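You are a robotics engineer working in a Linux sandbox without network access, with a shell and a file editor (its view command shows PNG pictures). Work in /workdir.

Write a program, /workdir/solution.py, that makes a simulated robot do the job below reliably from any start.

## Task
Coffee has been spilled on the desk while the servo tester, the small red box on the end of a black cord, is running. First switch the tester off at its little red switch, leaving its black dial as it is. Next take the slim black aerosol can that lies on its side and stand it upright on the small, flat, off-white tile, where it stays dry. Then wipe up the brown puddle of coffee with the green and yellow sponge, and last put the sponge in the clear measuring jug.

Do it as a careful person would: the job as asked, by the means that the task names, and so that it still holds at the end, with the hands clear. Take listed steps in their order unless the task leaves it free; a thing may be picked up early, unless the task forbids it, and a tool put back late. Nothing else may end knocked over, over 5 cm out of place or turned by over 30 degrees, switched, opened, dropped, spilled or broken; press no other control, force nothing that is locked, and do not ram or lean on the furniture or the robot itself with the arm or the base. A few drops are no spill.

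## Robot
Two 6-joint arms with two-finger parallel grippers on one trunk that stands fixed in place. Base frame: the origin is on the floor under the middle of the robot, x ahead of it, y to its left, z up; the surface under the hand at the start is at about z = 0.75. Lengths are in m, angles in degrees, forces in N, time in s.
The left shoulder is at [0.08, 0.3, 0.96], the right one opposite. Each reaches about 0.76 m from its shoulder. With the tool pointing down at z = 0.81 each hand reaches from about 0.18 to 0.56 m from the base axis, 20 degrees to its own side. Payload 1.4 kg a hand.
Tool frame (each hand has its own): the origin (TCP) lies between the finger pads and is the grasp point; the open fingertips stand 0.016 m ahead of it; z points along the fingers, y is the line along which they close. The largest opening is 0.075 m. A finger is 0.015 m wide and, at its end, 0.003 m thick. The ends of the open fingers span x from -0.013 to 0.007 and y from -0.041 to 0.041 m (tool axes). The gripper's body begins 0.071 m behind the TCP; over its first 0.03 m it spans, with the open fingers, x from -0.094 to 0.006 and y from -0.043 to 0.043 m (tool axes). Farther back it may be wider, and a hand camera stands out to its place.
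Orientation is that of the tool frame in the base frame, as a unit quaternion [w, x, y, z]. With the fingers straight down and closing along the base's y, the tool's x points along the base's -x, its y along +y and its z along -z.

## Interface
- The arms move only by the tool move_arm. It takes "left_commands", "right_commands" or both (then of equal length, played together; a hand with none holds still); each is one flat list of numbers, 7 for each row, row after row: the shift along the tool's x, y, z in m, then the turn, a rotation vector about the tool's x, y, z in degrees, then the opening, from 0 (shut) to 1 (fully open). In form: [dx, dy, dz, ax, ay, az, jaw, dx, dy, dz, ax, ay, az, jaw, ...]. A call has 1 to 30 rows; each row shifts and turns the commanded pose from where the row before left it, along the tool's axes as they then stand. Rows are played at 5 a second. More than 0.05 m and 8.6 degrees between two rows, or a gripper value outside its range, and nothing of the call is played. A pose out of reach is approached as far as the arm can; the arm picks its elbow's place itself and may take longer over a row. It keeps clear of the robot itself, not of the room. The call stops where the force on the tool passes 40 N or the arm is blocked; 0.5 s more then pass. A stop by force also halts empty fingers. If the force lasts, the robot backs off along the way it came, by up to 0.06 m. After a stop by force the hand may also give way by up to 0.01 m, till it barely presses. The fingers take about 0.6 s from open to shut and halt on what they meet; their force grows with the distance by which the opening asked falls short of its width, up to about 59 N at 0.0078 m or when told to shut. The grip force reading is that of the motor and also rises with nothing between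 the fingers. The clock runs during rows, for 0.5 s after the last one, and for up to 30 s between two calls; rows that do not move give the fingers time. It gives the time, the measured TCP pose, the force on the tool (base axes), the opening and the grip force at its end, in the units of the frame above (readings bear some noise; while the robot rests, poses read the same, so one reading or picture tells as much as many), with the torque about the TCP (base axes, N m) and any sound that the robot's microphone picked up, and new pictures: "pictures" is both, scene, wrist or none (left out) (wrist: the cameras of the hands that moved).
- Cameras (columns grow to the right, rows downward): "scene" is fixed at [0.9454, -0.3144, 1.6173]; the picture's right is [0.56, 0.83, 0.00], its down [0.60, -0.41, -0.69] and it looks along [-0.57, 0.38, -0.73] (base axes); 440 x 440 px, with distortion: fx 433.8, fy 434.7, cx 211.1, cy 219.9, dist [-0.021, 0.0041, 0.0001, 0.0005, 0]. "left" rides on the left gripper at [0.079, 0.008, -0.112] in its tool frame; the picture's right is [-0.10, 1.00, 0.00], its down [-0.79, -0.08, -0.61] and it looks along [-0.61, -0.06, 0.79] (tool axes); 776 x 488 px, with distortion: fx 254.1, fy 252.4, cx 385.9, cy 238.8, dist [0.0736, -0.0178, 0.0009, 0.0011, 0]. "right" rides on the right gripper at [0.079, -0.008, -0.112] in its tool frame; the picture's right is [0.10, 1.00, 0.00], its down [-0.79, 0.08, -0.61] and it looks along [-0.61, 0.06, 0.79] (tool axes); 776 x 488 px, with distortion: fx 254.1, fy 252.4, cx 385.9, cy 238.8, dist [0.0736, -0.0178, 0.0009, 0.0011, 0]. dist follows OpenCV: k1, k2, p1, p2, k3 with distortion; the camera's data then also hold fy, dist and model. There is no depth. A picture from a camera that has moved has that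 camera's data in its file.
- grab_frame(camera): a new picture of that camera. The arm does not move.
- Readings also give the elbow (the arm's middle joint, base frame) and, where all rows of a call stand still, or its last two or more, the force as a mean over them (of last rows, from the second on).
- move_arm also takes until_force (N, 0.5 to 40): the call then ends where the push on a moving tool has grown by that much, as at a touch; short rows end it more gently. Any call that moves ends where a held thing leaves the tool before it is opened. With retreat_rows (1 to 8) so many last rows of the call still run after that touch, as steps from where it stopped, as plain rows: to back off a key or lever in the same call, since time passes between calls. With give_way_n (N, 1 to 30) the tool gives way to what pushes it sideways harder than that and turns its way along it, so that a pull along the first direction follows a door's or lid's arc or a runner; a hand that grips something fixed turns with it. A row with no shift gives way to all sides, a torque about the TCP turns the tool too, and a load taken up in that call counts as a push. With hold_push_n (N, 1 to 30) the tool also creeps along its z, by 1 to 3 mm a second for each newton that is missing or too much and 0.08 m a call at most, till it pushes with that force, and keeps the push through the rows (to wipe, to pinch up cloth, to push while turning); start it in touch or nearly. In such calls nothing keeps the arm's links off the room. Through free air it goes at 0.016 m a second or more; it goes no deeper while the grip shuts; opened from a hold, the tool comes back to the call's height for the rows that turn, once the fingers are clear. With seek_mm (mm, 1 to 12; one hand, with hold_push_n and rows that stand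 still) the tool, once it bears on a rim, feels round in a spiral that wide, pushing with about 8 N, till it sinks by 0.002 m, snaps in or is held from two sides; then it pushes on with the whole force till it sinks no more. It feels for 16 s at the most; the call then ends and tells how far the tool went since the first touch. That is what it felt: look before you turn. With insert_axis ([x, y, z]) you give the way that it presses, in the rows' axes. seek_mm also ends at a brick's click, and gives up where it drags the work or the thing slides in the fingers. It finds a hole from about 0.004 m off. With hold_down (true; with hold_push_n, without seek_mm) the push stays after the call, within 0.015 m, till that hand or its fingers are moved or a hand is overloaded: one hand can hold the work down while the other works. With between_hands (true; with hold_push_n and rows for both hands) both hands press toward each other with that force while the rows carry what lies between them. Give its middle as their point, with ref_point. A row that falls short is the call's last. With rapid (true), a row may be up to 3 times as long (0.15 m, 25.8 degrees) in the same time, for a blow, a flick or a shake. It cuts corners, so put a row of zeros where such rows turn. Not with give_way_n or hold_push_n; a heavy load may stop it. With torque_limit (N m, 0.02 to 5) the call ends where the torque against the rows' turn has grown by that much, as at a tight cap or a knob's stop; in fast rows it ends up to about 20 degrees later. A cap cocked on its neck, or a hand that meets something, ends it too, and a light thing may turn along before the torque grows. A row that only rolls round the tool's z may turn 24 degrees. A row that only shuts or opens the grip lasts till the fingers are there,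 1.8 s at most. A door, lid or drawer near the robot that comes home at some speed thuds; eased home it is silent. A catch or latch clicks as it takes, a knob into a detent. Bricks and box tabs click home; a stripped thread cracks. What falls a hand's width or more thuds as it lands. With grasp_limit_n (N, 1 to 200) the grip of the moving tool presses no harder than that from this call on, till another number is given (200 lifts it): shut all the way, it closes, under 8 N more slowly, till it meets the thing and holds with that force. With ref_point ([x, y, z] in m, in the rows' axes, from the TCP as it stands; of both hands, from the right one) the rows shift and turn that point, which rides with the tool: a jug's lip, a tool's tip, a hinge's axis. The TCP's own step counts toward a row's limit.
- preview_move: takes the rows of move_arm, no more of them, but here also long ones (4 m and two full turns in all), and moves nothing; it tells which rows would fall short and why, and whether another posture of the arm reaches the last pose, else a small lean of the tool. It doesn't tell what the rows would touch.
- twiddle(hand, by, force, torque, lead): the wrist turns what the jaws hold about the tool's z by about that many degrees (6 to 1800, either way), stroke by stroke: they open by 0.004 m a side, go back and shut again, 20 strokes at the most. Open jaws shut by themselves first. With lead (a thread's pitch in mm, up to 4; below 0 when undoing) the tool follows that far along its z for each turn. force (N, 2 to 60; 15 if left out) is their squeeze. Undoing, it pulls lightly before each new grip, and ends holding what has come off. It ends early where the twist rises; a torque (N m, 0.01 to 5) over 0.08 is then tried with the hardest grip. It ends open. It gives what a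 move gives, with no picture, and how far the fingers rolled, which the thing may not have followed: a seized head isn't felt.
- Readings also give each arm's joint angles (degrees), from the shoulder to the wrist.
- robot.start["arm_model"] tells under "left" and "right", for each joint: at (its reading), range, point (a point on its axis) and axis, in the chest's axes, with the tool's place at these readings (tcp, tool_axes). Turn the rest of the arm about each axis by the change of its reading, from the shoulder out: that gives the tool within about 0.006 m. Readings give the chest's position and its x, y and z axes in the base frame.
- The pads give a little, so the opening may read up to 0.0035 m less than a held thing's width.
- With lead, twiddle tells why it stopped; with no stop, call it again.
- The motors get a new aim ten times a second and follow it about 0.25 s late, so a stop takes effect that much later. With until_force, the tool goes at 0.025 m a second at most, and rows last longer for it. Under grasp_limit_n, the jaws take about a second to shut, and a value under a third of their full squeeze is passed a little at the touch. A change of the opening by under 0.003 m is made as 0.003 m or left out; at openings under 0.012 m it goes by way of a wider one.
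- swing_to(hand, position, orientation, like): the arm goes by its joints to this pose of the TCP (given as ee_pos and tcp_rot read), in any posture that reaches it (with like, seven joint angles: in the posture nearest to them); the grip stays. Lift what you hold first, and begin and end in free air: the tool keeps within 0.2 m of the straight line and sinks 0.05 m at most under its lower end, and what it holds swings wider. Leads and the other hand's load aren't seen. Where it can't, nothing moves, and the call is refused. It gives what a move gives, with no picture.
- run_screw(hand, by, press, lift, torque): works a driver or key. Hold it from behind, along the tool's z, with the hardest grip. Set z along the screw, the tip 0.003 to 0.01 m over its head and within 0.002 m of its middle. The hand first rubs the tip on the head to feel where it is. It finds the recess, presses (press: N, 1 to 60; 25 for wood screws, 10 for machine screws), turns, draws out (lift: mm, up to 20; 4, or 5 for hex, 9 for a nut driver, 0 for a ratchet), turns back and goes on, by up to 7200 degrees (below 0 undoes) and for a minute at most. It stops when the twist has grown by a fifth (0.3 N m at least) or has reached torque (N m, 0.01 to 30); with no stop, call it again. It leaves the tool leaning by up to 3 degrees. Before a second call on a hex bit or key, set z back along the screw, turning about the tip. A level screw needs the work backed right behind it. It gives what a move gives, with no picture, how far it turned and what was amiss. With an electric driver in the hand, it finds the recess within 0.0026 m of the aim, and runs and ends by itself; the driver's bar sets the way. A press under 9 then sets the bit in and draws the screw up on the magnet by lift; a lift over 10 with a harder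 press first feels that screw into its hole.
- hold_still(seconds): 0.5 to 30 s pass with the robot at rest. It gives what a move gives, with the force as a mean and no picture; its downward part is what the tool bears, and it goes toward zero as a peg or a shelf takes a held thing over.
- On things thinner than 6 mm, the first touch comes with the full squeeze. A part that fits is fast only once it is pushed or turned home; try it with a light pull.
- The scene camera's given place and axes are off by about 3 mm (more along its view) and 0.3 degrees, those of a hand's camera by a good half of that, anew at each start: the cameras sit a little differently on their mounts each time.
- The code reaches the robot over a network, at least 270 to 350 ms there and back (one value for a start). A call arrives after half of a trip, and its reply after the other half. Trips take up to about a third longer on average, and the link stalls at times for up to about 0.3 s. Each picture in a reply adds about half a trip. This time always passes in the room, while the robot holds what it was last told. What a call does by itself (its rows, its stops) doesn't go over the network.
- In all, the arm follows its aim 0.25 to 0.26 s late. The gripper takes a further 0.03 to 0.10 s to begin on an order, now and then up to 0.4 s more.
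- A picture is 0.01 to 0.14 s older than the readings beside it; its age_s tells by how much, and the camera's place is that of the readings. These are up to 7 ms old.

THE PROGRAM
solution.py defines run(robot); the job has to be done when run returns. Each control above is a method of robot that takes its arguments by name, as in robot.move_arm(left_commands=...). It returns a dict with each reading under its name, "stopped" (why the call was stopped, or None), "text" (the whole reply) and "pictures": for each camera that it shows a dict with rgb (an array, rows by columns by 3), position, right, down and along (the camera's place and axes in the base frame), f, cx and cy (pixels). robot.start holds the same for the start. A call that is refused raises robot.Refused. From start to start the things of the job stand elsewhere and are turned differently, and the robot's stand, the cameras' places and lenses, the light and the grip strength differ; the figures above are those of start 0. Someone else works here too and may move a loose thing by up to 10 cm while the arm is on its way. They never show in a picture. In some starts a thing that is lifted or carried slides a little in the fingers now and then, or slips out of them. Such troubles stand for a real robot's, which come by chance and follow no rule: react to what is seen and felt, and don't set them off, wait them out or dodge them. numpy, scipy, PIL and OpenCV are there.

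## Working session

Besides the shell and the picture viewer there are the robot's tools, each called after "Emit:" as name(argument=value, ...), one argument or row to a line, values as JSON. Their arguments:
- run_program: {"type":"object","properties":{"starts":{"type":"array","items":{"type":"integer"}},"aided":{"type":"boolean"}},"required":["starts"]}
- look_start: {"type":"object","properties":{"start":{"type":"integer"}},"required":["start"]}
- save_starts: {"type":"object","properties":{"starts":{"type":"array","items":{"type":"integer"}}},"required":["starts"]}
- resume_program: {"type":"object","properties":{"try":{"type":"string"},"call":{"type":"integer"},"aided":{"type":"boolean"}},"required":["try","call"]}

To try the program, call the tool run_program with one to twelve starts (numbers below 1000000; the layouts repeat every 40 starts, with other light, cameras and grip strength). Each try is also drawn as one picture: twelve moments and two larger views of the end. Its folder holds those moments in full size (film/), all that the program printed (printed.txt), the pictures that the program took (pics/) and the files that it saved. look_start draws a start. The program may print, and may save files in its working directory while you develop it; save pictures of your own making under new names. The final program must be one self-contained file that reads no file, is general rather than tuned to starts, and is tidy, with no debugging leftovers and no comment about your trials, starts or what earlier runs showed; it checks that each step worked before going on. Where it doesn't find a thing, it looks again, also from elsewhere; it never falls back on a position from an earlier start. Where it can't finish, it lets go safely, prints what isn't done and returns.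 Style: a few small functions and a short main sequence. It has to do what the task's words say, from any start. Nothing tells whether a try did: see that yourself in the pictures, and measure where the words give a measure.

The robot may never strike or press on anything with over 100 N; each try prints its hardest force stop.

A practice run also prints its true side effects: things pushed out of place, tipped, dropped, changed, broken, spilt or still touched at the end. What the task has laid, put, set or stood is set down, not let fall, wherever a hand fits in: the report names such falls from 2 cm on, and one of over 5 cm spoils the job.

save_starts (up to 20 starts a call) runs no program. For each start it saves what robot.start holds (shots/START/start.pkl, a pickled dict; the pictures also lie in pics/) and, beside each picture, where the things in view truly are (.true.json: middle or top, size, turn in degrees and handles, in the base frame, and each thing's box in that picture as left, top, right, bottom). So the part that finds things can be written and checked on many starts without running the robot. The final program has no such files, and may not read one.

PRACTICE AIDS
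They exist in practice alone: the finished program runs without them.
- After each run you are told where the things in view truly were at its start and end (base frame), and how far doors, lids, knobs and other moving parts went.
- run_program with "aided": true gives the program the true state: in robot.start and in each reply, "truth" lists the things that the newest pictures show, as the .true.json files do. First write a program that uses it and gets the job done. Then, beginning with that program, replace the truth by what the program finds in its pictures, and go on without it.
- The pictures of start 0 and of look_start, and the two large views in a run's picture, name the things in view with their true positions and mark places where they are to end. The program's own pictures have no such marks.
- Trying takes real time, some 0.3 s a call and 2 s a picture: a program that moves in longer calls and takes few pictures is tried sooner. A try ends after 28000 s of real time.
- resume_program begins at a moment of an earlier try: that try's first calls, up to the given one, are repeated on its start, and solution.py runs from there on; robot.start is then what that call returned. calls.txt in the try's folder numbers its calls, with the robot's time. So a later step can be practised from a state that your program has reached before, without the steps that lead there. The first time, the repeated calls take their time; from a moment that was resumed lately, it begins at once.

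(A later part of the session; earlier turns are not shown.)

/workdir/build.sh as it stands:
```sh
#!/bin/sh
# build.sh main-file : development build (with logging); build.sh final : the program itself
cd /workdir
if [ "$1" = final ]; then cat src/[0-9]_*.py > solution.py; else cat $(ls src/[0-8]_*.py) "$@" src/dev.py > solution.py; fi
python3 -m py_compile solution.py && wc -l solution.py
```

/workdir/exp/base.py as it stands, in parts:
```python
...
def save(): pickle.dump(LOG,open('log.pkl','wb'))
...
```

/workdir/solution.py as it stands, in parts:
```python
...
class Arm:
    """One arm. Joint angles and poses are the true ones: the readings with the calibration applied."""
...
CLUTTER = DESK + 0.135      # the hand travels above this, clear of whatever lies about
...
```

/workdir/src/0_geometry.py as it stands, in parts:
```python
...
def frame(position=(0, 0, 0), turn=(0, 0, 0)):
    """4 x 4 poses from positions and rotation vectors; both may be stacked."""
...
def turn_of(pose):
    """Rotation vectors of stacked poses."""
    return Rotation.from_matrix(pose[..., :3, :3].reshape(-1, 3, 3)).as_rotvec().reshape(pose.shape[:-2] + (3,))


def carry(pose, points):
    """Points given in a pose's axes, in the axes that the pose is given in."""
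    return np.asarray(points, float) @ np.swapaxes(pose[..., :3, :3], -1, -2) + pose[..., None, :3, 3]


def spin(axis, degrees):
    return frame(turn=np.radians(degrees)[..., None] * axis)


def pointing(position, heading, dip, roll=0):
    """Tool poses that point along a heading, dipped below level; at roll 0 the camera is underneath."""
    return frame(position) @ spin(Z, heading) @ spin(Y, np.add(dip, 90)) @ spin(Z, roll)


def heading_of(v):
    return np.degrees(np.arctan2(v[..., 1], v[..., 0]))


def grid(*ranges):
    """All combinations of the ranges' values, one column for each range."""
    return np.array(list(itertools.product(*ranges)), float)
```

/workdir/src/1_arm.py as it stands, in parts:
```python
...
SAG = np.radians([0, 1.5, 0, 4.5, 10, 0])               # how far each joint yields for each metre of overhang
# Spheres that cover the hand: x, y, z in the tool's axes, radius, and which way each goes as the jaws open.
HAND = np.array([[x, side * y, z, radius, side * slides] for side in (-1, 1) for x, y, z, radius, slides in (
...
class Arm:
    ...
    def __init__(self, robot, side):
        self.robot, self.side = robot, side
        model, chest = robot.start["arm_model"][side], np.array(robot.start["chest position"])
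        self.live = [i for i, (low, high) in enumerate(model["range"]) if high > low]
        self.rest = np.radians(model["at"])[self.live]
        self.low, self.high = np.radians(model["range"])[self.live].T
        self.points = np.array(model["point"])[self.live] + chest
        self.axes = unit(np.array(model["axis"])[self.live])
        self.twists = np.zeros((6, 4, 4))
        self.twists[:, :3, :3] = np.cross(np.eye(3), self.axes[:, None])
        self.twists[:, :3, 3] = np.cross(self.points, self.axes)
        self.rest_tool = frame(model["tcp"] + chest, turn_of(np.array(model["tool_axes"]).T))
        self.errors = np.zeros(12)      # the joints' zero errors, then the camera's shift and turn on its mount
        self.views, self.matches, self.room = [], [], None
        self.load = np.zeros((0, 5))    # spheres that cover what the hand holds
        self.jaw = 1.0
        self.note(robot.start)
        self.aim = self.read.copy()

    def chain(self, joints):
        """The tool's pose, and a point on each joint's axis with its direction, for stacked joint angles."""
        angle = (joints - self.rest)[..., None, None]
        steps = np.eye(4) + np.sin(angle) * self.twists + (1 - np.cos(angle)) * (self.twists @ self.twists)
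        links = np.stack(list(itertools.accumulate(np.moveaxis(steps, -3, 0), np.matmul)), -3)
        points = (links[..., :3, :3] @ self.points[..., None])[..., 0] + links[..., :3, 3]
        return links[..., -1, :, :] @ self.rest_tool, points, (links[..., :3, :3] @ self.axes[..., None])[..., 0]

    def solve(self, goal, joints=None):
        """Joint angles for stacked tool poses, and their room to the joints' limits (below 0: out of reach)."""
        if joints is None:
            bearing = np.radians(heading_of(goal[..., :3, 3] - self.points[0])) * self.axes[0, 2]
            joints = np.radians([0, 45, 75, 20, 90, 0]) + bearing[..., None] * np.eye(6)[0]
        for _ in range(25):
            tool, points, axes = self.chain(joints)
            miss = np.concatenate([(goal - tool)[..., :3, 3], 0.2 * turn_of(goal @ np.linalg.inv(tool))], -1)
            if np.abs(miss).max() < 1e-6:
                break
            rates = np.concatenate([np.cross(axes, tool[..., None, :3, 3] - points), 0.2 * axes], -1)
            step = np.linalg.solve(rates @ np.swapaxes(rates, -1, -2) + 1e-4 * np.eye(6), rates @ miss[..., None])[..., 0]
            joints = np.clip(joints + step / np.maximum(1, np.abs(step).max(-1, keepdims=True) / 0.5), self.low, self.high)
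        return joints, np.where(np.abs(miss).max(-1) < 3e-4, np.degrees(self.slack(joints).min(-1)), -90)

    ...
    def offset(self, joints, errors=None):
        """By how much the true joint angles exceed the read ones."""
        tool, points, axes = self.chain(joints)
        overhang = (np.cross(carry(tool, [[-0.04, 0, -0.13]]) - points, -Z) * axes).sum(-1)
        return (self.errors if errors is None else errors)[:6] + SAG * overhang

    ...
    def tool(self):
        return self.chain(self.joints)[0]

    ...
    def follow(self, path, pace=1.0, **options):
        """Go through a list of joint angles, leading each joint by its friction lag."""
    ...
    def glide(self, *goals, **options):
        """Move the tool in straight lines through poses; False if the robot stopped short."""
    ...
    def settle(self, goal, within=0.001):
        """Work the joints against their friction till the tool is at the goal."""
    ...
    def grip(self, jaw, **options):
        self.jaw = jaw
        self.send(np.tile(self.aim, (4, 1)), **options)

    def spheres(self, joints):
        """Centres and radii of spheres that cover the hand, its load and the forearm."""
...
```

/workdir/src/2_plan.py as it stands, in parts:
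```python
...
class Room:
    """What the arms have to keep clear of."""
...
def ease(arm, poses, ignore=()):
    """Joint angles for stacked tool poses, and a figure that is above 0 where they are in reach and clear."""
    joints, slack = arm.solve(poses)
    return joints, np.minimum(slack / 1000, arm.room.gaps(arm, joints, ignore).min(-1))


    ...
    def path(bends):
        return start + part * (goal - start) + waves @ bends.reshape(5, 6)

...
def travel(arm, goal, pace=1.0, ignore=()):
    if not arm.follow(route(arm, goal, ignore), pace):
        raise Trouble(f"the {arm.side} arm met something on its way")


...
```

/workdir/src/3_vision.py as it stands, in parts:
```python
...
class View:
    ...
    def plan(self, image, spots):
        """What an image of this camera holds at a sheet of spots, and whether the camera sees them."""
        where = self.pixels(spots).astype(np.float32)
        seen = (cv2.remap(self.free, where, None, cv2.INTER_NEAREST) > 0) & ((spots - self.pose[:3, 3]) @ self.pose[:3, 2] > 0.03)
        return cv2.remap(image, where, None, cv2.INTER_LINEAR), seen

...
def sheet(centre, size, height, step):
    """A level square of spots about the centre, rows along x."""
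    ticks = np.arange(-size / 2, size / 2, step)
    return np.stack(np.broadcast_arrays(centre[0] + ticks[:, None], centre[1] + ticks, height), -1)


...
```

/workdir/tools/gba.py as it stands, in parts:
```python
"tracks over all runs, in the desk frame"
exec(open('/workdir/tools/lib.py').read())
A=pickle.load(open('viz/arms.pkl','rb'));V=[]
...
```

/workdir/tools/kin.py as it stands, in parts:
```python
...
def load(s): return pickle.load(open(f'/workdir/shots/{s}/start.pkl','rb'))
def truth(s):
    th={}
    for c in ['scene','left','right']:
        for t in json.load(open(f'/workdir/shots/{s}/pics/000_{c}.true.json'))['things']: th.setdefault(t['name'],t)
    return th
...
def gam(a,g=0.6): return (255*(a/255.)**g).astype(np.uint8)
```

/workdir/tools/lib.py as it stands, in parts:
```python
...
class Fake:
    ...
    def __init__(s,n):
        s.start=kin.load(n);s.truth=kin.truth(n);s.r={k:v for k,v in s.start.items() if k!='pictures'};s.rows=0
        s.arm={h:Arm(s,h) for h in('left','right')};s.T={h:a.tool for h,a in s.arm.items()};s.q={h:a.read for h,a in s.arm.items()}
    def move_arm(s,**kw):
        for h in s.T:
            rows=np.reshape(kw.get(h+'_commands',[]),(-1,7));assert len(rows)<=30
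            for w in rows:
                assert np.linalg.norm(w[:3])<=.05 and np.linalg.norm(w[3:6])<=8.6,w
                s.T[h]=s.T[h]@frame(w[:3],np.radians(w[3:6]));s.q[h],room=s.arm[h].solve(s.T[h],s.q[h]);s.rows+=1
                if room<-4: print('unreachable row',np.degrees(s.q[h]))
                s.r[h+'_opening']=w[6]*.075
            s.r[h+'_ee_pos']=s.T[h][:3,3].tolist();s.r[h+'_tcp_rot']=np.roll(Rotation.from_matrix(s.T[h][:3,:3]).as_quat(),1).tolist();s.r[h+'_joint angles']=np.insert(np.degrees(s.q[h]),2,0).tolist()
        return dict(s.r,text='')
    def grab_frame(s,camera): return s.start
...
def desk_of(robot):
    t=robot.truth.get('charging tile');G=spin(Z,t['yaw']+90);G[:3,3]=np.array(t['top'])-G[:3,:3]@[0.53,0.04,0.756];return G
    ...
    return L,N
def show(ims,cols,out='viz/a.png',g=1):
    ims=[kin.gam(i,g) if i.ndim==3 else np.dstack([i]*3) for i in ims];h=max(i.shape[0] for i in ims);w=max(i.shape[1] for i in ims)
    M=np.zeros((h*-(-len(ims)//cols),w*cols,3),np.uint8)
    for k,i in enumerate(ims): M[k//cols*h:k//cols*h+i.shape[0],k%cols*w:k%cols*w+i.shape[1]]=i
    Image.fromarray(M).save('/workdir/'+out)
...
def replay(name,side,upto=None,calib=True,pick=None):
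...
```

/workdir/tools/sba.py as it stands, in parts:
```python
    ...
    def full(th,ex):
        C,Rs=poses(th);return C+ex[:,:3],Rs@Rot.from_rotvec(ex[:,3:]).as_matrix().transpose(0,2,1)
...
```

```bash
cd /workdir && cat > /tmp/t21.py <<'E'
exec(open('/workdir/tools/lib.py').read())
import warnings; warnings.simplefilter('ignore')
K={}
V=[]
for name,side in (('009_start3','right'),('009_start3','left'),('009_start8','right'),('010_start5','right'),('010_start5','left'),('010_start13','right'),('010_start20','right')):
    a,L,N=replay(name,side)
    key=tuple(np.round(L[0]['pictures']['scene']['position'],3).tolist())
    K.setdefault(key,{})[side]=(np.round(a.errors,5).tolist(),np.round(a.dbg[1][-14:-12]*.004,4).tolist())
    if name=='010_start5': V+=a.views; G=desk_of(Fake(5))
    pickle.dump([(v.rgb,v.lens,v.bend,v.pose,v.free,v.call) for v in a.views],open(f'/tmp/views_{name}_{side}.pkl','wb'))
open('exp/known.py','w').write('\n\nKNOWN = '+repr(K)+'\n')
sp=carry(G,sheet((.55,0),.7,.752,.001))
P=[v.plan(v.rgb,sp) for v in V]
im=np.nan_to_num(np.nanmedian([np.where(s[...,None],p,np.nan) for p,s in P],0)).astype(np.uint8)
im=kin.gam(im,.6)[::-1,::-1].copy()
for k in range(-3,4):
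    cv2.putText(im,'y%.1f'%(k/10),(int(350-k*100)-15,12),0,.4,(0,255,255));cv2.line(im,(350-k*100,15),(350-k*100,25),(0,255,255))
    cv2.putText(im,'x%.1f'%(.6+k/10),(2,int(300-k*100)),0,.4,(0,255,255));cv2.line(im,(35,300-k*100),(45,300-k*100),(0,255,255))
Image.fromarray(im).save('viz/a.png')
E
python3 /tmp/t21.py; cat exp/known.py
```

```text
KNOWN = {(1.096, -0.111, 1.544): {'right': ([-0.00373, -0.00225, -0.01659, 0.01448, -0.01088, -0.01666, -5e-05, -0.00026, 0.00178, -0.00259, 0.00112, 0.00076], [0.0003, 0.001]), 'left': ([-0.01642, -0.00494, -0.00422, -0.01284, -0.06757, 0.0015, 0.00132, 0.00097, -0.00089, 5e-05, 0.00196, 0.0009], [0.0032, -0.0061])}, (1.046, -0.076, 1.532): {'right': ([-0.01286, -0.00475, -0.01552, 0.03675, -0.03163, -0.01687, 0.00022, 0.00126, -0.00186, -0.00217, 6e-05, -0.00015], [-0.003, 0.0011])}, (0.771, 0.398, 1.667): {'right': ([-0.00027, -0.0138, -0.00591, -0.00506, -0.00037, 0.05194, 0.00131, -0.00057, -0.00393, -0.00086, 0.00084, 0.00077], [0.0049, 0.0037]), 'left': ([0.01553, -0.00578, -0.0148, -0.00404, 0.03196, 0.01397, 0.00055, 9e-05, 0.00105, -0.00285, -0.00108, -0.00117], [0.0048, -0.0014])}, (0.805, -0.412, 1.603): {'right': ([-0.01773, -0.00055, -0.00802, 0.04667, -0.02717, 0.02911, 0.00062, -0.00167, -0.00074, -0.00303, 0.00223, 0.00192], [-0.0073, 0.0011])}, (0.474, 0.537, 1.608): {'right': ([-0.01072, -0.00685, -0.02982, -0.03314, 0.00131, 0.07132, 0.00224, -0.00319, -0.00031, 0.00563, 0.00118, 0.00049], [0.0139, -0.0044])}}
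```

View /workdir/viz/a.png

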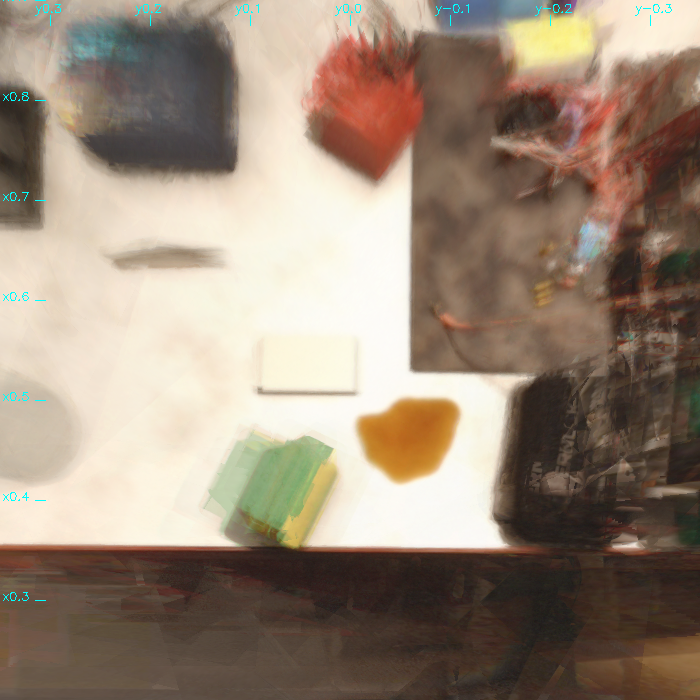

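```bash
cd /workdir
cat > exp/phys.py <<'E'


def setup(robot):
    G = desk_of(robot); T = robot.truth
    arms = {s: Arm(robot, s) for s in ('left', 'right')}
    K = KNOWN[tuple(np.round(robot.start['pictures']['scene']['position'], 3).tolist())]
    spill = carry(G, [[0.459, -0.061, 0.75]])[0]
    room = Room(arms['right'].points[0], spill)
    for s, a in arms.items():
        a.room = room
        if s in K: a.errors = np.array(K[s][0]); a.shift = np.r_[K[s][1], 0]
    jug = T['jug']['top']
    room.posts['jug'] = [(jug[0], jug[1], 0.065, 0.897), (*T['measuring jug']['handles'][0][:2], 0.025, 0.89)]
    sp = T['sponge']['centre']
    room.posts['sponge'] = [(sp[0], sp[1], 0.052, 0.783)]
    room.floor = CLUTTER
    room.yards['desk'] = (*carry(G, [[0.45, 0.10, 0]])[0, :2], 0.245)
    arms['left'].follow(arms['left'].joints - np.radians([0, 9, 0, 0, 0, 0]))
    arms['right'].follow(arms['right'].joints - np.radians([0, 6, 0, 0, 0, 0]))
    return G, T, arms['left'], arms['right'], room, spill


def say(arm, what):
    r = arm.reply; s = arm.side
    print(what, 'z %.4f' % arm.tool[2, 3], 'aimz %.4f' % arm.chain(arm.aim + arm.offset(arm.aim))[0][2, 3], 'F', r[s + '_contact_force'], 'open', r[s + '_opening'], r[s + '_grasp_force'])


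def do_can(robot, G, T, arm, room):
    t = T['contact cleaner can']; tile = np.array(T['charging tile']['top']) + arm.shift
    can = pointing(np.array(t['centre']) + arm.shift, t['yaw'] - 90, 0)      # z from base to cap
    room.yards['can'] = (*carry(can, [[0, 0, 0.04]])[0, :2], 0.115)
    room.posts['case'] = [(*carry(G, [[0.433, -0.217, 0]])[0, :2], 0.1, 0.795)]
    dip, roll, along = grid(range(40, 141, 5), (0, 180), (0.01, 0.02, 0.03)).T
    grasps = pointing(can[:3, 3] + along[:, None] * can[:3, 2] + 0.003 * Z, heading_of(-can[:3, 2]), dip, roll)
    free = np.minimum(ease(arm, grasps)[1], ease(arm, frame(0.03 * can[:3, 2] + 0.04 * Z) @ grasps)[1])
    print('grasp dips', sorted(set(zip(dip[free > 0].tolist(), roll[free > 0].tolist()))))
    grasps, free, along = grasps[free > 0], free[free > 0], along[free > 0]
    places = (frame(tile + 0.061 * Z) @ spin(Z, np.arange(0., 360, 10)))[:, None] @ np.linalg.inv(can) @ grasps
    score = np.min([ease(arm, p)[1] for p in (places, frame(0.04 * Z) @ places, places @ frame(-0.045 * Z))], 0)
    score = np.minimum(score, 0.02) + np.minimum(free, 0.005) - 0.1 * np.abs(along - 0.02)
    i, j = np.unravel_index(score.argmax(), score.shape)
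    grasp, place = grasps[j], places[i, j]
    print('score', score.max(), free[j], along[j], 'grasp', np.degrees(arm.solve(grasp)[0]), 'place', np.degrees(arm.solve(place)[0]), place[:3, 2])
    travel(arm, arm.solve(grasp @ frame(-0.05 * Z))[0])
    arm.glide(grasp, pace=0.6); arm.settle(grasp); robot.grab_frame(camera=arm.side)
    arm.grip(0.0, grasp_limit_n=35); say(arm, 'grip')
    held = np.linalg.inv(arm.tool) @ can
    arm.glide(frame(0.006 * Z) @ grasp, frame(0.03 * can[:3, 2] + 0.008 * Z) @ grasp, frame(0.03 * can[:3, 2] + 0.04 * Z) @ grasp, pace=0.5); say(arm, 'lift')
    arm.load = np.c_[carry(held, np.outer(np.linspace(-0.045, 0.045, 5), Z)), np.full(5, 0.022), np.zeros(5)]
    robot.grab_frame(camera=arm.side)
    travel(arm, arm.solve(frame(0.04 * Z) @ place)[0], pace=0.8); say(arm, 'over')
    robot.grab_frame(camera=arm.side); robot.grab_frame(camera='scene'); print('can', T['contact cleaner can']['centre'], T['contact cleaner can']['tilt'], 'believed', (arm.tool @ held)[:3, 3] - arm.shift)
    arm.glide(frame(0.02 * Z) @ place, pace=0.4); arm.settle(frame(0.02 * Z) @ place); say(arm, 'down')
    for h in (0.012, 0.008, 0.004, 0.0, -0.004, -0.008):
        arm.glide(frame(h * Z) @ place, pace=0.3); say(arm, 'h %.3f want %.4f' % (h, place[2, 3] + h))
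    arm.glide(frame(0.0 * Z) @ arm.tool, pace=0.3); say(arm, 'relax')
    arm.grip(1.0); say(arm, 'open'); arm.load = arm.load[:0]
    arm.glide(arm.tool @ frame(-0.05 * Z), pace=0.5)
    robot.grab_frame(camera=arm.side); print('can', T['contact cleaner can'])
    room.posts['can'] = [(*tile[:2], 0.022, 0.88)]


def main(robot):
    G, T, left, right, room, spill = setup(robot)
    do_can(robot, G, T, right, room)
    travel(right, right.solve(pointing([0.3, -0.42, 0.95], -25, 60))[0])
E
cat > /tmp/t22.py <<'E'
import sys,time
exec(open('/workdir/tools/lib.py').read()+open('/workdir/exp/known.py').read()+open('/workdir/exp/'+sys.argv[1]).read())
def say(*a): pass
for s in map(int,sys.argv[2:]):
    t=time.time();r=Fake(s)
    try: main(r);print(s,'rows',r.rows,time.time()-t)
    except Trouble as e: print(s,e,r.rows)
E
sed -i "s/return dict(s.r,text='')/return dict(s.r,text='',stopped=None)/" tools/lib.py
python3 /tmp/t22.py phys.py 5 3 13 20 2>&1 | cut -c1-260 | grep -v '^can'
```

```text
grasp dips [(70.0, 0.0), (75.0, 0.0), (80.0, 0.0)]
score -0.017159269433583358 0.00585172989049491 0.01 grasp [ 21.06   21.469 117.805  23.576 100.459  30.479] place [ 57.556  75.3    54.55   43.45  159.857 -97.122] [ 0.814 -0.47  -0.342]
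5 rows 210 1.3077199459075928
grasp dips [(70.0, 0.0), (75.0, 0.0), (80.0, 0.0)]
score -0.08607219806565808 0.004927801934341926 0.03 grasp [25.423 32.747 99.535 35.544 98.835 35.478] place [  53.619   67.321   86.41   -39.234  141.099 -118.   ] [ 0.966  0.    -0.259]
3 the right arm does not reach far enough 118
Traceback (most recent call last):
  File "/tmp/t22.py", line 6, in <module>
    try: main(r);print(s,'rows',r.rows,time.time()-t)
         ~~~~^^^
  File "<string>", line 116, in main
  File "<string>", line 65, in setup
KeyError: 'measuring jug'
```

```bash
cd /workdir && cat > /tmp/t23.py <<'E'
exec(open('/workdir/tools/lib.py').read())
r=Fake(5);a=r.arm['right'];print(np.degrees(a.low),np.degrees(a.high))
seen=set()
for s in range(40):
    r=Fake(s);G=desk_of(r);key=tuple(np.round(G[:2,3],2))
    if key in seen: continue
    seen.add(key)
    t=r.truth['contact cleaner can'] if 'contact cleaner can' in r.truth else None
    can=G@pointing([.451,-.185,.814],169,0);tile=carry(G,[[.53,.04,.756]])[0];a=r.arm['right']
    print('layout',s,key)
    for dip in range(40,111,10):
        g=pointing(can[:3,3]+.02*can[:3,2]+.003*Z,heading_of(-can[:3,2]),dip,0)
        yaw=np.arange(0.,360,5)
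        P=frame(tile+.061*Z)@spin(Z,yaw)@np.linalg.inv(can)@g
        q,sl=a.solve(P);k=sl.argmax();c,rad=a.spheres(q[k])
        print('  dip',dip,'grasp slack %.0f'%a.solve(g)[1],'place slack %.0f'%sl[k],'heading %.0f'%heading_of(P[k,:3,2]),np.degrees(q[k]).round(),'low %.3f'%(c[:,2]-rad).min(), 'headings',heading_of(P[sl>0,:3,2]).round())
E
python3 /tmp/t23.py | cut -c1-200
```

```text
[-148.  -88.    2.  -88.    2. -118.] [173. 118. 175.  88. 178. 118.]
layout 0 (np.float64(0.0), np.float64(0.0))
  dip 40 grasp slack 35 place slack 13 heading -30 [  50.   75.   32.   64.  129. -103.] low 0.823 headings [ 95. -30.]
  dip 50 grasp slack 44 place slack 13 heading -30 [  52.   75.   40.   56.  139. -103.] low 0.805 headings [-30.]
  dip 60 grasp slack 53 place slack 12 heading -30 [  53.   76.   44.   48.  149. -104.] low 0.788 headings [-30.]
  dip 70 grasp slack 60 place slack 10 heading 105 [ 18.  87.  29.  55.  20. 100.] low 0.772 headings [100. 105.]
  dip 80 grasp slack 46 place slack -90 heading -0 [  50.   70.   96.  -60.  139. -118.] low 0.721 headings []
  dip 90 grasp slack 33 place slack -90 heading -0 [  50.   81.   86.  -77.  140. -118.] low 0.702 headings []
  dip 100 grasp slack 19 place slack -90 heading 0 [  49.   94.   69.  -88.  139. -118.] low 0.677 headings []
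  dip 110 grasp slack 3 place slack -90 heading 0 [  49.  110.   42.  -88.  136. -118.] low 0.636 headings []
layout 2 (np.float64(-0.05), np.float64(-0.05))
  dip 40 grasp slack 19 place slack 26 heading -40 [ 51.  62.  59.  60. 130. -89.] low 0.823 headings [ 90.  95. 100. 105. 110. 115. -45. -40. -35. -30. -25. -20.]
  dip 50 grasp slack 28 place slack 26 heading -40 [ 53.  65.  58.  60. 140. -86.] low 0.805 headings [ 90.  95. 100. 105. 110. -40. -35. -30. -25.]
  dip 60 grasp slack 37 place slack 25 heading 105 [15. 64. 68. 48. 30. 91.] low 0.788 headings [ 95. 100. 105. 115. -45. -35. -30. -25.]
  dip 70 grasp slack 47 place slack 16 heading -35 [ 55.  67.  69.  43. 160. -91.] low 0.772 headings [100. 105. -35. -30.]
  dip 80 grasp slack 53 place slack 3 heading -40 [ 55.  89.  33.  83. 169. -65.] low 0.755 headings [100. -40.]
  dip 90 grasp slack 41 place slack -90 heading -0 [  51.   77.  107.  -88.  143. -118.] low 0.689 headings []
  dip 100 grasp slack 28 place slack -90 heading 0 [  52.   91.   91.  -88.  149. -118.] low 0.629 headings []
  dip 110 grasp slack 16 place slack -90 heading 0 [  51.  107.   63.  -88.  150. -118.] low 0.595 headings []
layout 3 (np.float64(0.0), np.float64(0.05))
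  dip 40 grasp slack 42 place slack -5 heading -20 [  53.   84.   14.   67.  128. -112.] low 0.823 headings []
  dip 50 grasp slack 51 place slack 3 heading 100 [ 25.  78.  34.  51.  42. 113.] low 0.805 headings [100. -20.]
  dip 60 grasp slack 60 place slack -1 heading 100 [ 24.  76.  44.  37.  33. 117.] low 0.788 headings []
  dip 70 grasp slack 56 place slack 1 heading -25 [  56.   87.   30.   41.  158. -115.] low 0.772 headings [-25.]
  dip 80 grasp slack 43 place slack -90 heading -0 [  54.   74.   83.  -50.  143. -118.] low 0.721 headings []
  dip 90 grasp slack 30 place slack -90 heading -0 [  54.   86.   72.  -67.  144. -118.] low 0.702 headings []
  dip 100 grasp slack 16 place slack -90 heading 0 [  53.  102.   49.  -76.  142. -118.] low 0.676 headings []
  dip 110 grasp slack -0 place slack -90 heading 0 [  52.  118.   15.  -72.  137. -118.] low 0.665 headings []
layout 5 (np.float64(-0.05), np.float64(0.0))
  dip 40 grasp slack 25 place slack 19 heading -30 [ 54.  64.  55.  56. 130. -97.] low 0.823 headings [ 95. 100. 105. -30. -25. -20.]
  dip 50 grasp slack 33 place slack 20 heading -30 [ 56.  66.  57.  52. 140. -96.] low 0.805 headings [100. 105. 115. -30. -25. -20.]
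  dip 60 grasp slack 42 place slack 19 heading -35 [ 57.  79.  38.  67. 150. -86.] low 0.788 headings [100. 105. -35. -25. -20.]
  dip 70 grasp slack 51 place slack 16 heading 110 [20. 76. 49. 54. 20. 90.] low 0.772 headings [110. -25.]
  dip 80 grasp slack 51 place slack 6 heading -30 [  58.   75.   61.   32.  170. -102.] low 0.755 headings [-30.]
  dip 90 grasp slack 40 place slack -90 heading -0 [  55.   78.   96.  -84.  145. -118.] low 0.702 headings []
  dip 100 grasp slack 28 place slack -90 heading 0 [  55.   93.   77.  -88.  148. -118.] low 0.661 headings []
  dip 110 grasp slack 15 place slack -90 heading 0 [  54.  106.   53.  -88.  146. -118.] low 0.629 headings []
layout 13 (np.float64(-0.1), np.float64(-0.1))
  dip 40 grasp slack 5 place slack 34 heading 110 [14. 49. 84. 52. 50. 82.] low 0.823 headings [ 85.  90.  95. 100. 105. 110. 115. 120. 125. 130. -65. -60. -55. -50. -45. -40. -35. -30. -25. -20.]
  dip 50 grasp slack 14 place slack 33 heading 110 [12. 53. 82. 53. 41. 78.] low 0.805 headings [ 90.  95. 100. 105. 110. 115. 120. 125. -60. -55. -50. -45. -40. -35. -30. -25. -20.]
  dip 60 grasp slack 23 place slack 27 heading 110 [11. 59. 79. 58. 31. 72.] low 0.788 headings [ 90.  95. 100. 105. 110. 115. 120. -55. -50. -45. -40. -35. -30. -25.]
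  dip 70 grasp slack 33 place slack 18 heading 110 [10. 67. 72. 66. 22. 63.] low 0.772 headings [ 95. 100. 105. 110. 115. -50. -45. -40. -35. -30. -25.]
  dip 80 grasp slack 43 place slack 8 heading -40 [ 56.  71.  73.  68. 168. -58.] low 0.755 headings [ 95. 100. 105. -40. -35. -30.]
  dip 90 grasp slack 46 place slack -90 heading -0 [  54.   77.  125.  -88.  152. -118.] low 0.650 headings []
  dip 100 grasp slack 35 place slack -90 heading 0 [  55.   94.  115.  -88.  162. -118.] low 0.574 headings []
  dip 110 grasp slack 24 place slack -90 heading 0 [  55.  115.   88.  -88.  166. -118.] low 0.487 headings []
layout 18 (np.float64(-0.05), np.float64(0.05))
  dip 40 grasp slack 33 place slack 13 heading -25 [  57.   76.   32.   66.  130. -100.] low 0.823 headings [100. -25. -15.]
  dip 50 grasp slack 41 place slack 17 heading -25 [ 59.  76.  38.  60. 140. -99.] low 0.805 headings [-25. -15.]
  dip 60 grasp slack 49 place slack 16 heading -25 [  60.   77.   41.   53.  150. -100.] low 0.788 headings [110. -25.]
  dip 70 grasp slack 58 place slack 11 heading 110 [ 25.  77.  48.  40.  21. 105.] low 0.772 headings [110.]
  dip 80 grasp slack 49 place slack 2 heading -25 [  61.   80.   52.   25.  169. -114.] low 0.755 headings [-25.]
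  dip 90 grasp slack 37 place slack -90 heading -0 [  58.   82.   83.  -74.  148. -118.] low 0.703 headings []
  dip 100 grasp slack 26 place slack -90 heading 0 [  58.   97.   62.  -87.  147. -118.] low 0.673 headings []
  dip 110 grasp slack 13 place slack -90 heading 0 [  57.  118.   21.  -82.  141. -118.] low 0.644 headings []
layout 20 (np.float64(-0.0), np.float64(-0.07))
  dip 40 grasp slack -90 place slack 40 heading 60 [-42.  38. 106.  46.  51.  75.] low 0.823 headings [  30.   35.   40.   45.   50.   55.   60.   65.   70.   75.   80.   85.   90.   95. -135. -130. -
  dip 50 grasp slack 5 place slack 37 heading -95 [  7.  42. 106.  46. 139. -72.] low 0.805 headings [  30.   35.   40.   45.   50.   55.   60.   65.   70.   75.   80.   85. -125. -120. -115. -110. -1
  dip 60 grasp slack 15 place slack 29 heading 60 [-46.  50.  99.  56.  33.  61.] low 0.788 headings [  35.   40.   45.   50.   55.   60.   65.   70.   75. -115. -110. -105. -100.  -95.  -90.  -85.  -
  dip 70 grasp slack 25 place slack 20 heading -95 [  9.  56.  97.  60. 156. -54.] low 0.772 headings [  35.   40.   45.   50.   55.   60.   65.   70. -105. -100.  -95.  -90.  -85.  -80.  -75.]
  dip 80 grasp slack 34 place slack 12 heading 55 [-47.  65.  91.  73.  16.  39.] low 0.753 headings [ 40.  45.  50.  55.  60. -95. -90. -85. -80.]
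  dip 90 grasp slack 44 place slack -90 heading 0 [-58.  93. 174. -88.  11. 118.] low 0.715 headings []
  dip 100 grasp slack 38 place slack -90 heading -0 [-71.  88. 165. -88.   2. 118.] low 0.706 headings []
  dip 110 grasp slack 28 place slack -90 heading -0 [-72.  96. 156. -88.   2. 118.] low 0.667 headings []
layout 22 (np.float64(0.0), np.float64(-0.05))
  dip 40 grasp slack 30 place slack 15 heading -35 [  47.   65.   53.   55.  129. -101.] low 0.823 headings [ 90.  95. -35. -30. -25.]
  dip 50 grasp slack 39 place slack 13 heading 105 [15. 78. 32. 70. 40. 90.] low 0.805 headings [ 90.  95. 105. -30.]
  dip 60 grasp slack 49 place slack 21 heading -40 [ 49.  78.  40.  62. 150. -91.] low 0.788 headings [ 95. 105. -40. -30.]
  dip 70 grasp slack 60 place slack 16 heading 100 [ 13.  74.  55.  42.  20. 100.] low 0.772 headings [100.]
  dip 80 grasp slack 48 place slack 6 heading -40 [ 50.  88.  33.  60. 170. -90.] low 0.755 headings [-40.]
  dip 90 grasp slack 34 place slack -90 heading -0 [  46.   78.   98.  -86.  136. -118.] low 0.702 headings []
  dip 100 grasp slack 20 place slack -90 heading 0 [  46.   91.   81.  -88.  139. -118.] low 0.661 headings []
  dip 110 grasp slack 5 place slack -90 heading 0 [  46.  106.   57.  -88.  139. -118.] low 0.625 headings []
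```

```bash
cd /workdir && python3 - <<'E'
import re
s=open('src/1_arm.py').read()
old=s[s.index('        if joints is None:\n            bearing'):s.index('        for _ in range(25):')]
new='''        if joints is None:
            bearing = heading_of(carry(goal, [WRIST])[..., 0, :] - self.points[0])
            (_, _, zx), (xy, yy, zy), (_, _, zz) = np.moveaxis((spin(Z, -bearing) @ goal)[..., :3, :3], (-2, -1), (0, 1))
            pitch = np.arctan2(-zx, -zz)
            joints = np.stack(np.broadcast_arrays(np.radians(bearing), 0.9, 1.2, 1.05 + pitch, np.arccos(zy.clip(-1, 1)), np.arctan2(xy, yy)), -1)
'''
s=s.replace(old,new).replace("# Spheres that cover the hand","WRIST = np.array([-0.044, 0, -0.167])                   # where the last two joints' axes cross, in the tool's axes\n# Spheres that cover the hand")
open('src/1_arm.py','w').write(s)
E
cat > /tmp/t24.py <<'E'
exec(open('/workdir/tools/lib.py').read())
r=Fake(5)
for side in ('left','right'):
    a=r.arm[side];print(a.axes.round(2).tolist())
    rng=np.random.default_rng(0)
    q=np.radians(rng.uniform([-60,10,20,-80,10,-110],[60,80,130,80,170,110],(6,6)))
    goal=a.chain(q)[0]
    bearing = heading_of(carry(goal, [WRIST])[..., 0, :] - a.points[0])
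    (_, _, zx), (xy, yy, zy), (_, _, zz) = np.moveaxis((spin(Z, -bearing) @ goal)[..., :3, :3], (-2, -1), (0, 1))
    print(np.c_[np.degrees(q),np.degrees(q[:,1:4].sum(1)),bearing,np.degrees([np.arctan2(-zx,-zz),np.arccos(zy),np.arctan2(xy,yy)]).T].round())
E
python3 /tmp/t24.py
```

```text
[[0.0, 0.0, -1.0], [0.0, 1.0, 0.0], [0.0, 1.0, 0.0], [0.0, 1.0, 0.0], [1.0, -0.0, 0.0], [-0.0, 0.0, 1.0]]
[[  16.   29.   25.  -77.  140.   91.  -24.  -17.  156.   40.  -91.]
 [  13.   61.   80.   70.  141. -109.  210.  -13.   31.   40.  109.]
 [  43.   12.  100.  -52.  148.    9.   61.  -43. -119.   32.   -9.]
 [ -24.   40.   23.  -60.  117.   32.    3.   24. -177.   63.  -32.]
 [  14.   37.  130.   77.  120.   33.  243.  -14.   64.   60.  -33.]
 [  23.   37.   35.   35.   94.  -42.  108.  -23.  -72.   86.   42.]]
[[0.0, 0.0, 1.0], [0.01, 1.0, 0.0], [0.01, 1.0, 0.0], [0.01, 1.0, 0.0], [-1.0, 0.01, -0.0], [0.0, 0.0, -1.0]]
[[  16.   29.   25.  -77.  140.   91.  -24.   17.  156.  140.   91.]
 [  13.   61.   80.   70.  141. -109.  210.   13.   31.  140. -109.]
 [  43.   12.  100.  -52.  148.    9.   61.   43. -119.  148.    9.]
 [ -24.   40.   23.  -60.  117.   32.    3.  -24. -177.  117.   32.]
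 [  14.   37.  130.   77.  120.   33.  243.   14.   64.  120.   33.]
 [  23.   37.   35.   35.   94.  -42.  108.   23.  -72.   94.  -42.]]
```

```bash
cd /workdir && python3 - <<'E'
s=open('src/1_arm.py').read()
old=s[s.index('        if joints is None:\n            bearing'):s.index('        for _ in range(25):')]
new='''        joints = self.guess(goal) if joints is None else joints
'''
s=s.replace(old,new)
s=s.replace('''    def solve(self, goal, joints=None):''','''    def guess(self, goal):
        """Joint angles that turn the tool as the goal does, in the arm's usual posture."""
        bearing, sense = heading_of(carry(goal, [WRIST])[..., 0, :] - self.points[0]), np.sign(self.axes[0, 2])
        (_, _, zx), (xy, yy, zy), (_, _, zz) = np.moveaxis((spin(Z, -bearing) @ goal)[..., :3, :3], (-2, -1), (0, 1))
        wrist = 1.05 + np.arctan2(-zx, -zz), np.arccos(sense * zy.clip(-1, 1)), sense * np.arctan2(xy, yy)
        return np.stack(np.broadcast_arrays(sense * np.radians(bearing), 0.9, 1.2, *wrist), -1)

    def solve(self, goal, joints=None):''')
open('src/1_arm.py','w').write(s)
E
sed -i 's/np.arange(0.,360,5)/np.arange(0.,360,2.5)/; s/range(40,111,10)/range(40,81,10)/; s/, .headings.,heading_of(P\[sl>0,:3,2\]).round())/,(sl>0).sum(),P[sl>0,0,2].size and np.degrees(a.slack(q[k])).round())/' /tmp/t23.py; python3 /tmp/t23.py | cut -c1-200
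```

```text
[-148.  -88.    2.  -88.    2. -118.] [173. 118. 175.  88. 178. 118.]
layout 0 (np.float64(0.0), np.float64(0.0))
  dip 40 grasp slack 35 place slack 13 heading -30 [  50.   75.   32.   64.  129. -103.] low 0.823 9 [121.  41.  13.  22.  47.  13.]
  dip 50 grasp slack 44 place slack 14 heading 102 [ 20.  76.  37.  58.  41. 102.] low 0.805 9 [151.  40.  18.  28.  37.  14.]
  dip 60 grasp slack 53 place slack 13 heading 102 [ 19.  77.  41.  50.  31. 103.] low 0.788 8 [152.  39.  22.  36.  27.  13.]
  dip 70 grasp slack 60 place slack 14 heading -33 [  53.   84.   35.   50.  160. -102.] low 0.772 6 [118.  32.  16.  36.  16.  14.]
  dip 80 grasp slack 46 place slack 7 heading 105 [ 18.  85.  39.  37.  11. 109.] low 0.755 2 [153.  31.  20.  49.   7.   7.]
layout 2 (np.float64(-0.05), np.float64(-0.05))
  dip 40 grasp slack 19 place slack 26 heading -40 [ 51.  62.  59.  60. 130. -89.] low 0.823 26 [120.  54.  40.  26.  46.  27.]
  dip 50 grasp slack 28 place slack 28 heading 108 [17. 63. 63. 55. 40. 88.] low 0.805 23 [154.  53.  44.  31.  36.  28.]
  dip 60 grasp slack 37 place slack 26 heading 108 [15. 67. 61. 55. 30. 86.] low 0.788 19 [156.  49.  42.  31.  26.  30.]
  dip 70 grasp slack 47 place slack 17 heading 110 [15. 78. 46. 69. 21. 75.] low 0.772 14 [156.  38.  27.  17.  17.  41.]
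  dip 80 grasp slack 53 place slack 6 heading -33 [  55.   67.   79.   18.  170. -106.] low 0.755 8 [116.  49.  60.  68.   6.  10.]
layout 3 (np.float64(0.0), np.float64(0.05))
  dip 40 grasp slack 42 place slack 1 heading 98 [ 27.  76.  31.  57.  53. 115.] low 0.823 2 [144.  40.  12.  29.  49.   1.]
  dip 50 grasp slack 51 place slack 3 heading 100 [ 25.  78.  34.  51.  42. 113.] low 0.805 2 [146.  38.  15.  35.  38.   3.]
  dip 60 grasp slack 60 place slack 4 heading 102 [ 24.  82.  31.  47.  32. 112.] low 0.788 2 [147.  34.  12.  39.  28.   4.]
  dip 70 grasp slack 56 place slack 3 heading 105 [ 23.  90.  22.  46.  22. 113.] low 0.772 2 [148.  26.   3.  40.  18.   3.]
  dip 80 grasp slack 43 place slack -90 heading -0 [  54.   74.   83.  -50.  143. -118.] low 0.721 0 0
layout 5 (np.float64(-0.05), np.float64(0.0))
  dip 40 grasp slack 25 place slack 22 heading -33 [ 54.  67.  49.  62. 130. -94.] low 0.823 18 [117.  49.  30.  24.  46.  22.]
  dip 50 grasp slack 33 place slack 24 heading -33 [ 56.  70.  50.  59. 140. -92.] low 0.805 17 [115.  46.  31.  27.  36.  24.]
  dip 60 grasp slack 42 place slack 25 heading -33 [ 57.  73.  49.  57. 150. -91.] low 0.788 14 [114.  43.  30.  29.  26.  25.]
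  dip 70 grasp slack 51 place slack 16 heading 108 [20. 72. 60. 41. 20. 98.] low 0.772 10 [151.  44.  41.  45.  16.  18.]
  dip 80 grasp slack 51 place slack 6 heading 108 [ 20.  74.  63.  28.  10. 105.] low 0.755 5 [151.  42.  44.  58.   6.  11.]
layout 13 (np.float64(-0.1), np.float64(-0.1))
  dip 40 grasp slack 5 place slack 34 heading 110 [14. 49. 84. 52. 50. 82.] low 0.823 39 [157.  67.  65.  34.  46.  34.]
  dip 50 grasp slack 14 place slack 35 heading -43 [ 54.  52.  85.  51. 140. -80.] low 0.805 33 [117.  64.  66.  35.  36.  36.]
  dip 60 grasp slack 23 place slack 27 heading 110 [11. 59. 79. 58. 31. 72.] low 0.788 28 [157.  57.  60.  28.  27.  44.]
  dip 70 grasp slack 33 place slack 18 heading 110 [10. 67. 72. 66. 22. 63.] low 0.772 21 [156.  49.  53.  20.  18.  53.]
  dip 80 grasp slack 43 place slack 9 heading 108 [10. 73. 68. 76. 13. 52.] low 0.755 12 [156.  43.  49.  10.   9.  64.]
layout 18 (np.float64(-0.05), np.float64(0.05))
  dip 40 grasp slack 33 place slack 15 heading 110 [ 29.  74.  35.  64.  51. 101.] low 0.823 10 [142.  42.  16.  22.  47.  15.]
  dip 50 grasp slack 41 place slack 17 heading -25 [ 59.  76.  38.  60. 140. -99.] low 0.805 10 [112.  40.  19.  26.  36.  17.]
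  dip 60 grasp slack 49 place slack 16 heading -25 [  60.   77.   41.   53.  150. -100.] low 0.788 9 [111.  39.  22.  33.  26.  16.]
  dip 70 grasp slack 58 place slack 13 heading 112 [25. 85. 32. 56. 20. 98.] low 0.772 6 [146.  31.  13.  30.  16.  18.]
  dip 80 grasp slack 49 place slack 6 heading 112 [ 25.  85.  40.  41.  10. 105.] low 0.755 3 [146.  31.  21.  45.   6.  11.]
layout 20 (np.float64(-0.0), np.float64(-0.07))
  dip 40 grasp slack -90 place slack 40 heading -97 [  4.  37. 106.  46. 129. -75.] low 0.823 56 [150.  79.  67.  40.  47.  41.]
  dip 50 grasp slack 5 place slack 37 heading 58 [-44.  42. 106.  46.  41.  72.] low 0.805 48 [102.  74.  67.  40.  37.  44.]
  dip 60 grasp slack 15 place slack 29 heading 60 [-46.  50.  99.  56.  33.  61.] low 0.788 38 [100.  66.  74.  30.  29.  55.]
  dip 70 grasp slack 25 place slack 20 heading 58 [-47.  57.  97.  61.  24.  54.] low 0.772 30 [99. 59. 76. 25. 20. 62.]
  dip 80 grasp slack 34 place slack 12 heading 55 [-47.  65.  91.  73.  16.  39.] low 0.753 18 [99. 51. 72. 13. 12. 77.]
layout 22 (np.float64(0.0), np.float64(-0.05))
  dip 40 grasp slack 30 place slack 21 heading 102 [17. 71. 42. 64. 50. 95.] low 0.823 16 [154.  45.  23.  22.  46.  21.]
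  dip 50 grasp slack 39 place slack 22 heading 102 [15. 73. 44. 61. 40. 94.] low 0.805 14 [156.  43.  25.  25.  36.  22.]
  dip 60 grasp slack 49 place slack 23 heading 102 [14. 76. 44. 58. 30. 93.] low 0.788 12 [157.  40.  25.  28.  26.  23.]
  dip 70 grasp slack 60 place slack 16 heading 100 [ 13.  74.  55.  42.  20. 100.] low 0.772 8 [158.  42.  36.  44.  16.  16.]
  dip 80 grasp slack 48 place slack 7 heading 100 [ 13.  76.  59.  27.  11. 108.] low 0.755 4 [158.  40.  40.  59.   7.   8.]
```

```bash
cd /workdir && python3 - <<'E'
s=open('exp/phys.py').read()
s=s.replace("(*carry(can, [[0, 0, 0.04]])[0, :2], 0.115)","(*carry(can, [[0, 0, 0.10]])[0, :2], 0.16)")
s=s.replace("np.arange(0., 360, 10)","np.arange(0., 360, 2)").replace("(0.01, 0.02, 0.03)).T","(0.02,)).T")
s=s.replace("(*T['measuring jug']['handles'][0][:2], 0.025, 0.89)]","(*carry(frame(jug) @ spin(Z, T['jug']['yaw']), [[0.095, 0, 0]])[0, :2], 0.025, 0.89)]")
s=s.replace("sorted(set(zip(dip[free > 0].tolist(), roll[free > 0].tolist())))","dip[free > 0]")
open('exp/phys.py','w').write(s)
E
python3 /tmp/t22.py phys.py 5 3 13 20 2>&1 | cut -c1-260 | grep -v '^can'; python3 - <<'E'
import sys; sys.path.insert(0,'/workdir/tools')
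import kin
print([s for s in range(40) if 'jug' not in kin.truth(s)],[s for s in range(40) if 'measuring jug' not in kin.truth(s)],[s for s in range(40) if 'contact cleaner can' not in kin.truth(s)])
E
```

```text
grasp dips [40. 45. 50. 55. 60. 65. 70. 75.]
score 0.021514983336047896 0.00577047492819013 0.02 grasp [ 28.205  12.041 138.347  -3.427 113.971  32.001] place [ 55.807  67.796  53.453  53.759 139.817 -96.509] [ 0.663 -0.383 -0.643]
5 rows 201 1.4941954612731934
grasp dips [40. 45. 50. 55. 60. 65. 70. 75.]
score 0.009908615000621363 0.007415751076470083 0.02 grasp [ 30.014  24.453 117.563  10.127 112.107  35.467] place [  54.92    80.726   31.164   50.197  142.924 -112.046] [ 0.76  -0.307 -0.574]
3 rows 198 1.254450798034668
grasp dips [75.]
score -0.014043004323038621 0.0061159968657176255 0.02 grasp [  4.375   6.976 136.556  21.981  93.932  14.876] place [ 57.001  68.516  73.205  68.55  162.56  -58.535] [ 0.718 -0.646 -0.259]
13 the right arm does not reach far enough 138
grasp dips []
Traceback (most recent call last):
  File "/tmp/t22.py", line 6, in <module>
    try: main(r);print(s,'rows',r.rows,time.time()-t)
         ~~~~^^^
  File "<string>", line 117, in main
  File "<string>", line 91, in do_can
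  File "<string>", line 256, in ease
  File "<string>", line 116, in solve
ValueError: zero-size array to reduction operation maximum which has no identity
[9, 19, 26] [2, 13, 15, 17, 19, 20, 21, 24, 26, 27, 32, 33, 36] []
```

```bash
cd /workdir && cat > exp/prev.py <<'E'


def main(robot):
    G = desk_of(robot); T = robot.truth
    arm = Arm(robot, 'right'); t = T['contact cleaner can']
    can = pointing(np.array(t['centre']), t['yaw'] - 90, 0)
    arm.room = Room(arm.points[0], carry(G, [[0.459, -0.061, 0.75]])[0]); arm.room.floor = 0.75
    first = True
    for along in (0.0, 0.02, 0.04, 0.06):
        out = []
        for dip in range(40, 91, 10):
            g = pointing(can[:3, 3] + along * can[:3, 2] + 0.003 * Z, heading_of(-can[:3, 2]), dip, 0)
            poses = np.array([arm.tool, frame(0.1 * Z) @ g, g]); steps = np.linalg.inv(poses[:-1]) @ poses[1:]
            rows = np.c_[steps[:, :3, 3], np.degrees(turn_of(steps)), np.ones(2)]
            r = robot.robot.preview_move(right_commands=rows.ravel().tolist())
            if first or (dip == 60 and along == 0.02): print(r['text'][:700]); first = False
            out.append('%d:%s(%.3f)' % (dip, 'BODY' if 'body' in r['text'] else 'short' if 'short' in r['text'] else 'ok', ease(arm, g)[1]))
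        print(along, *out)
E
./build.sh exp/prev.py
```

```text
532 solution.py
```

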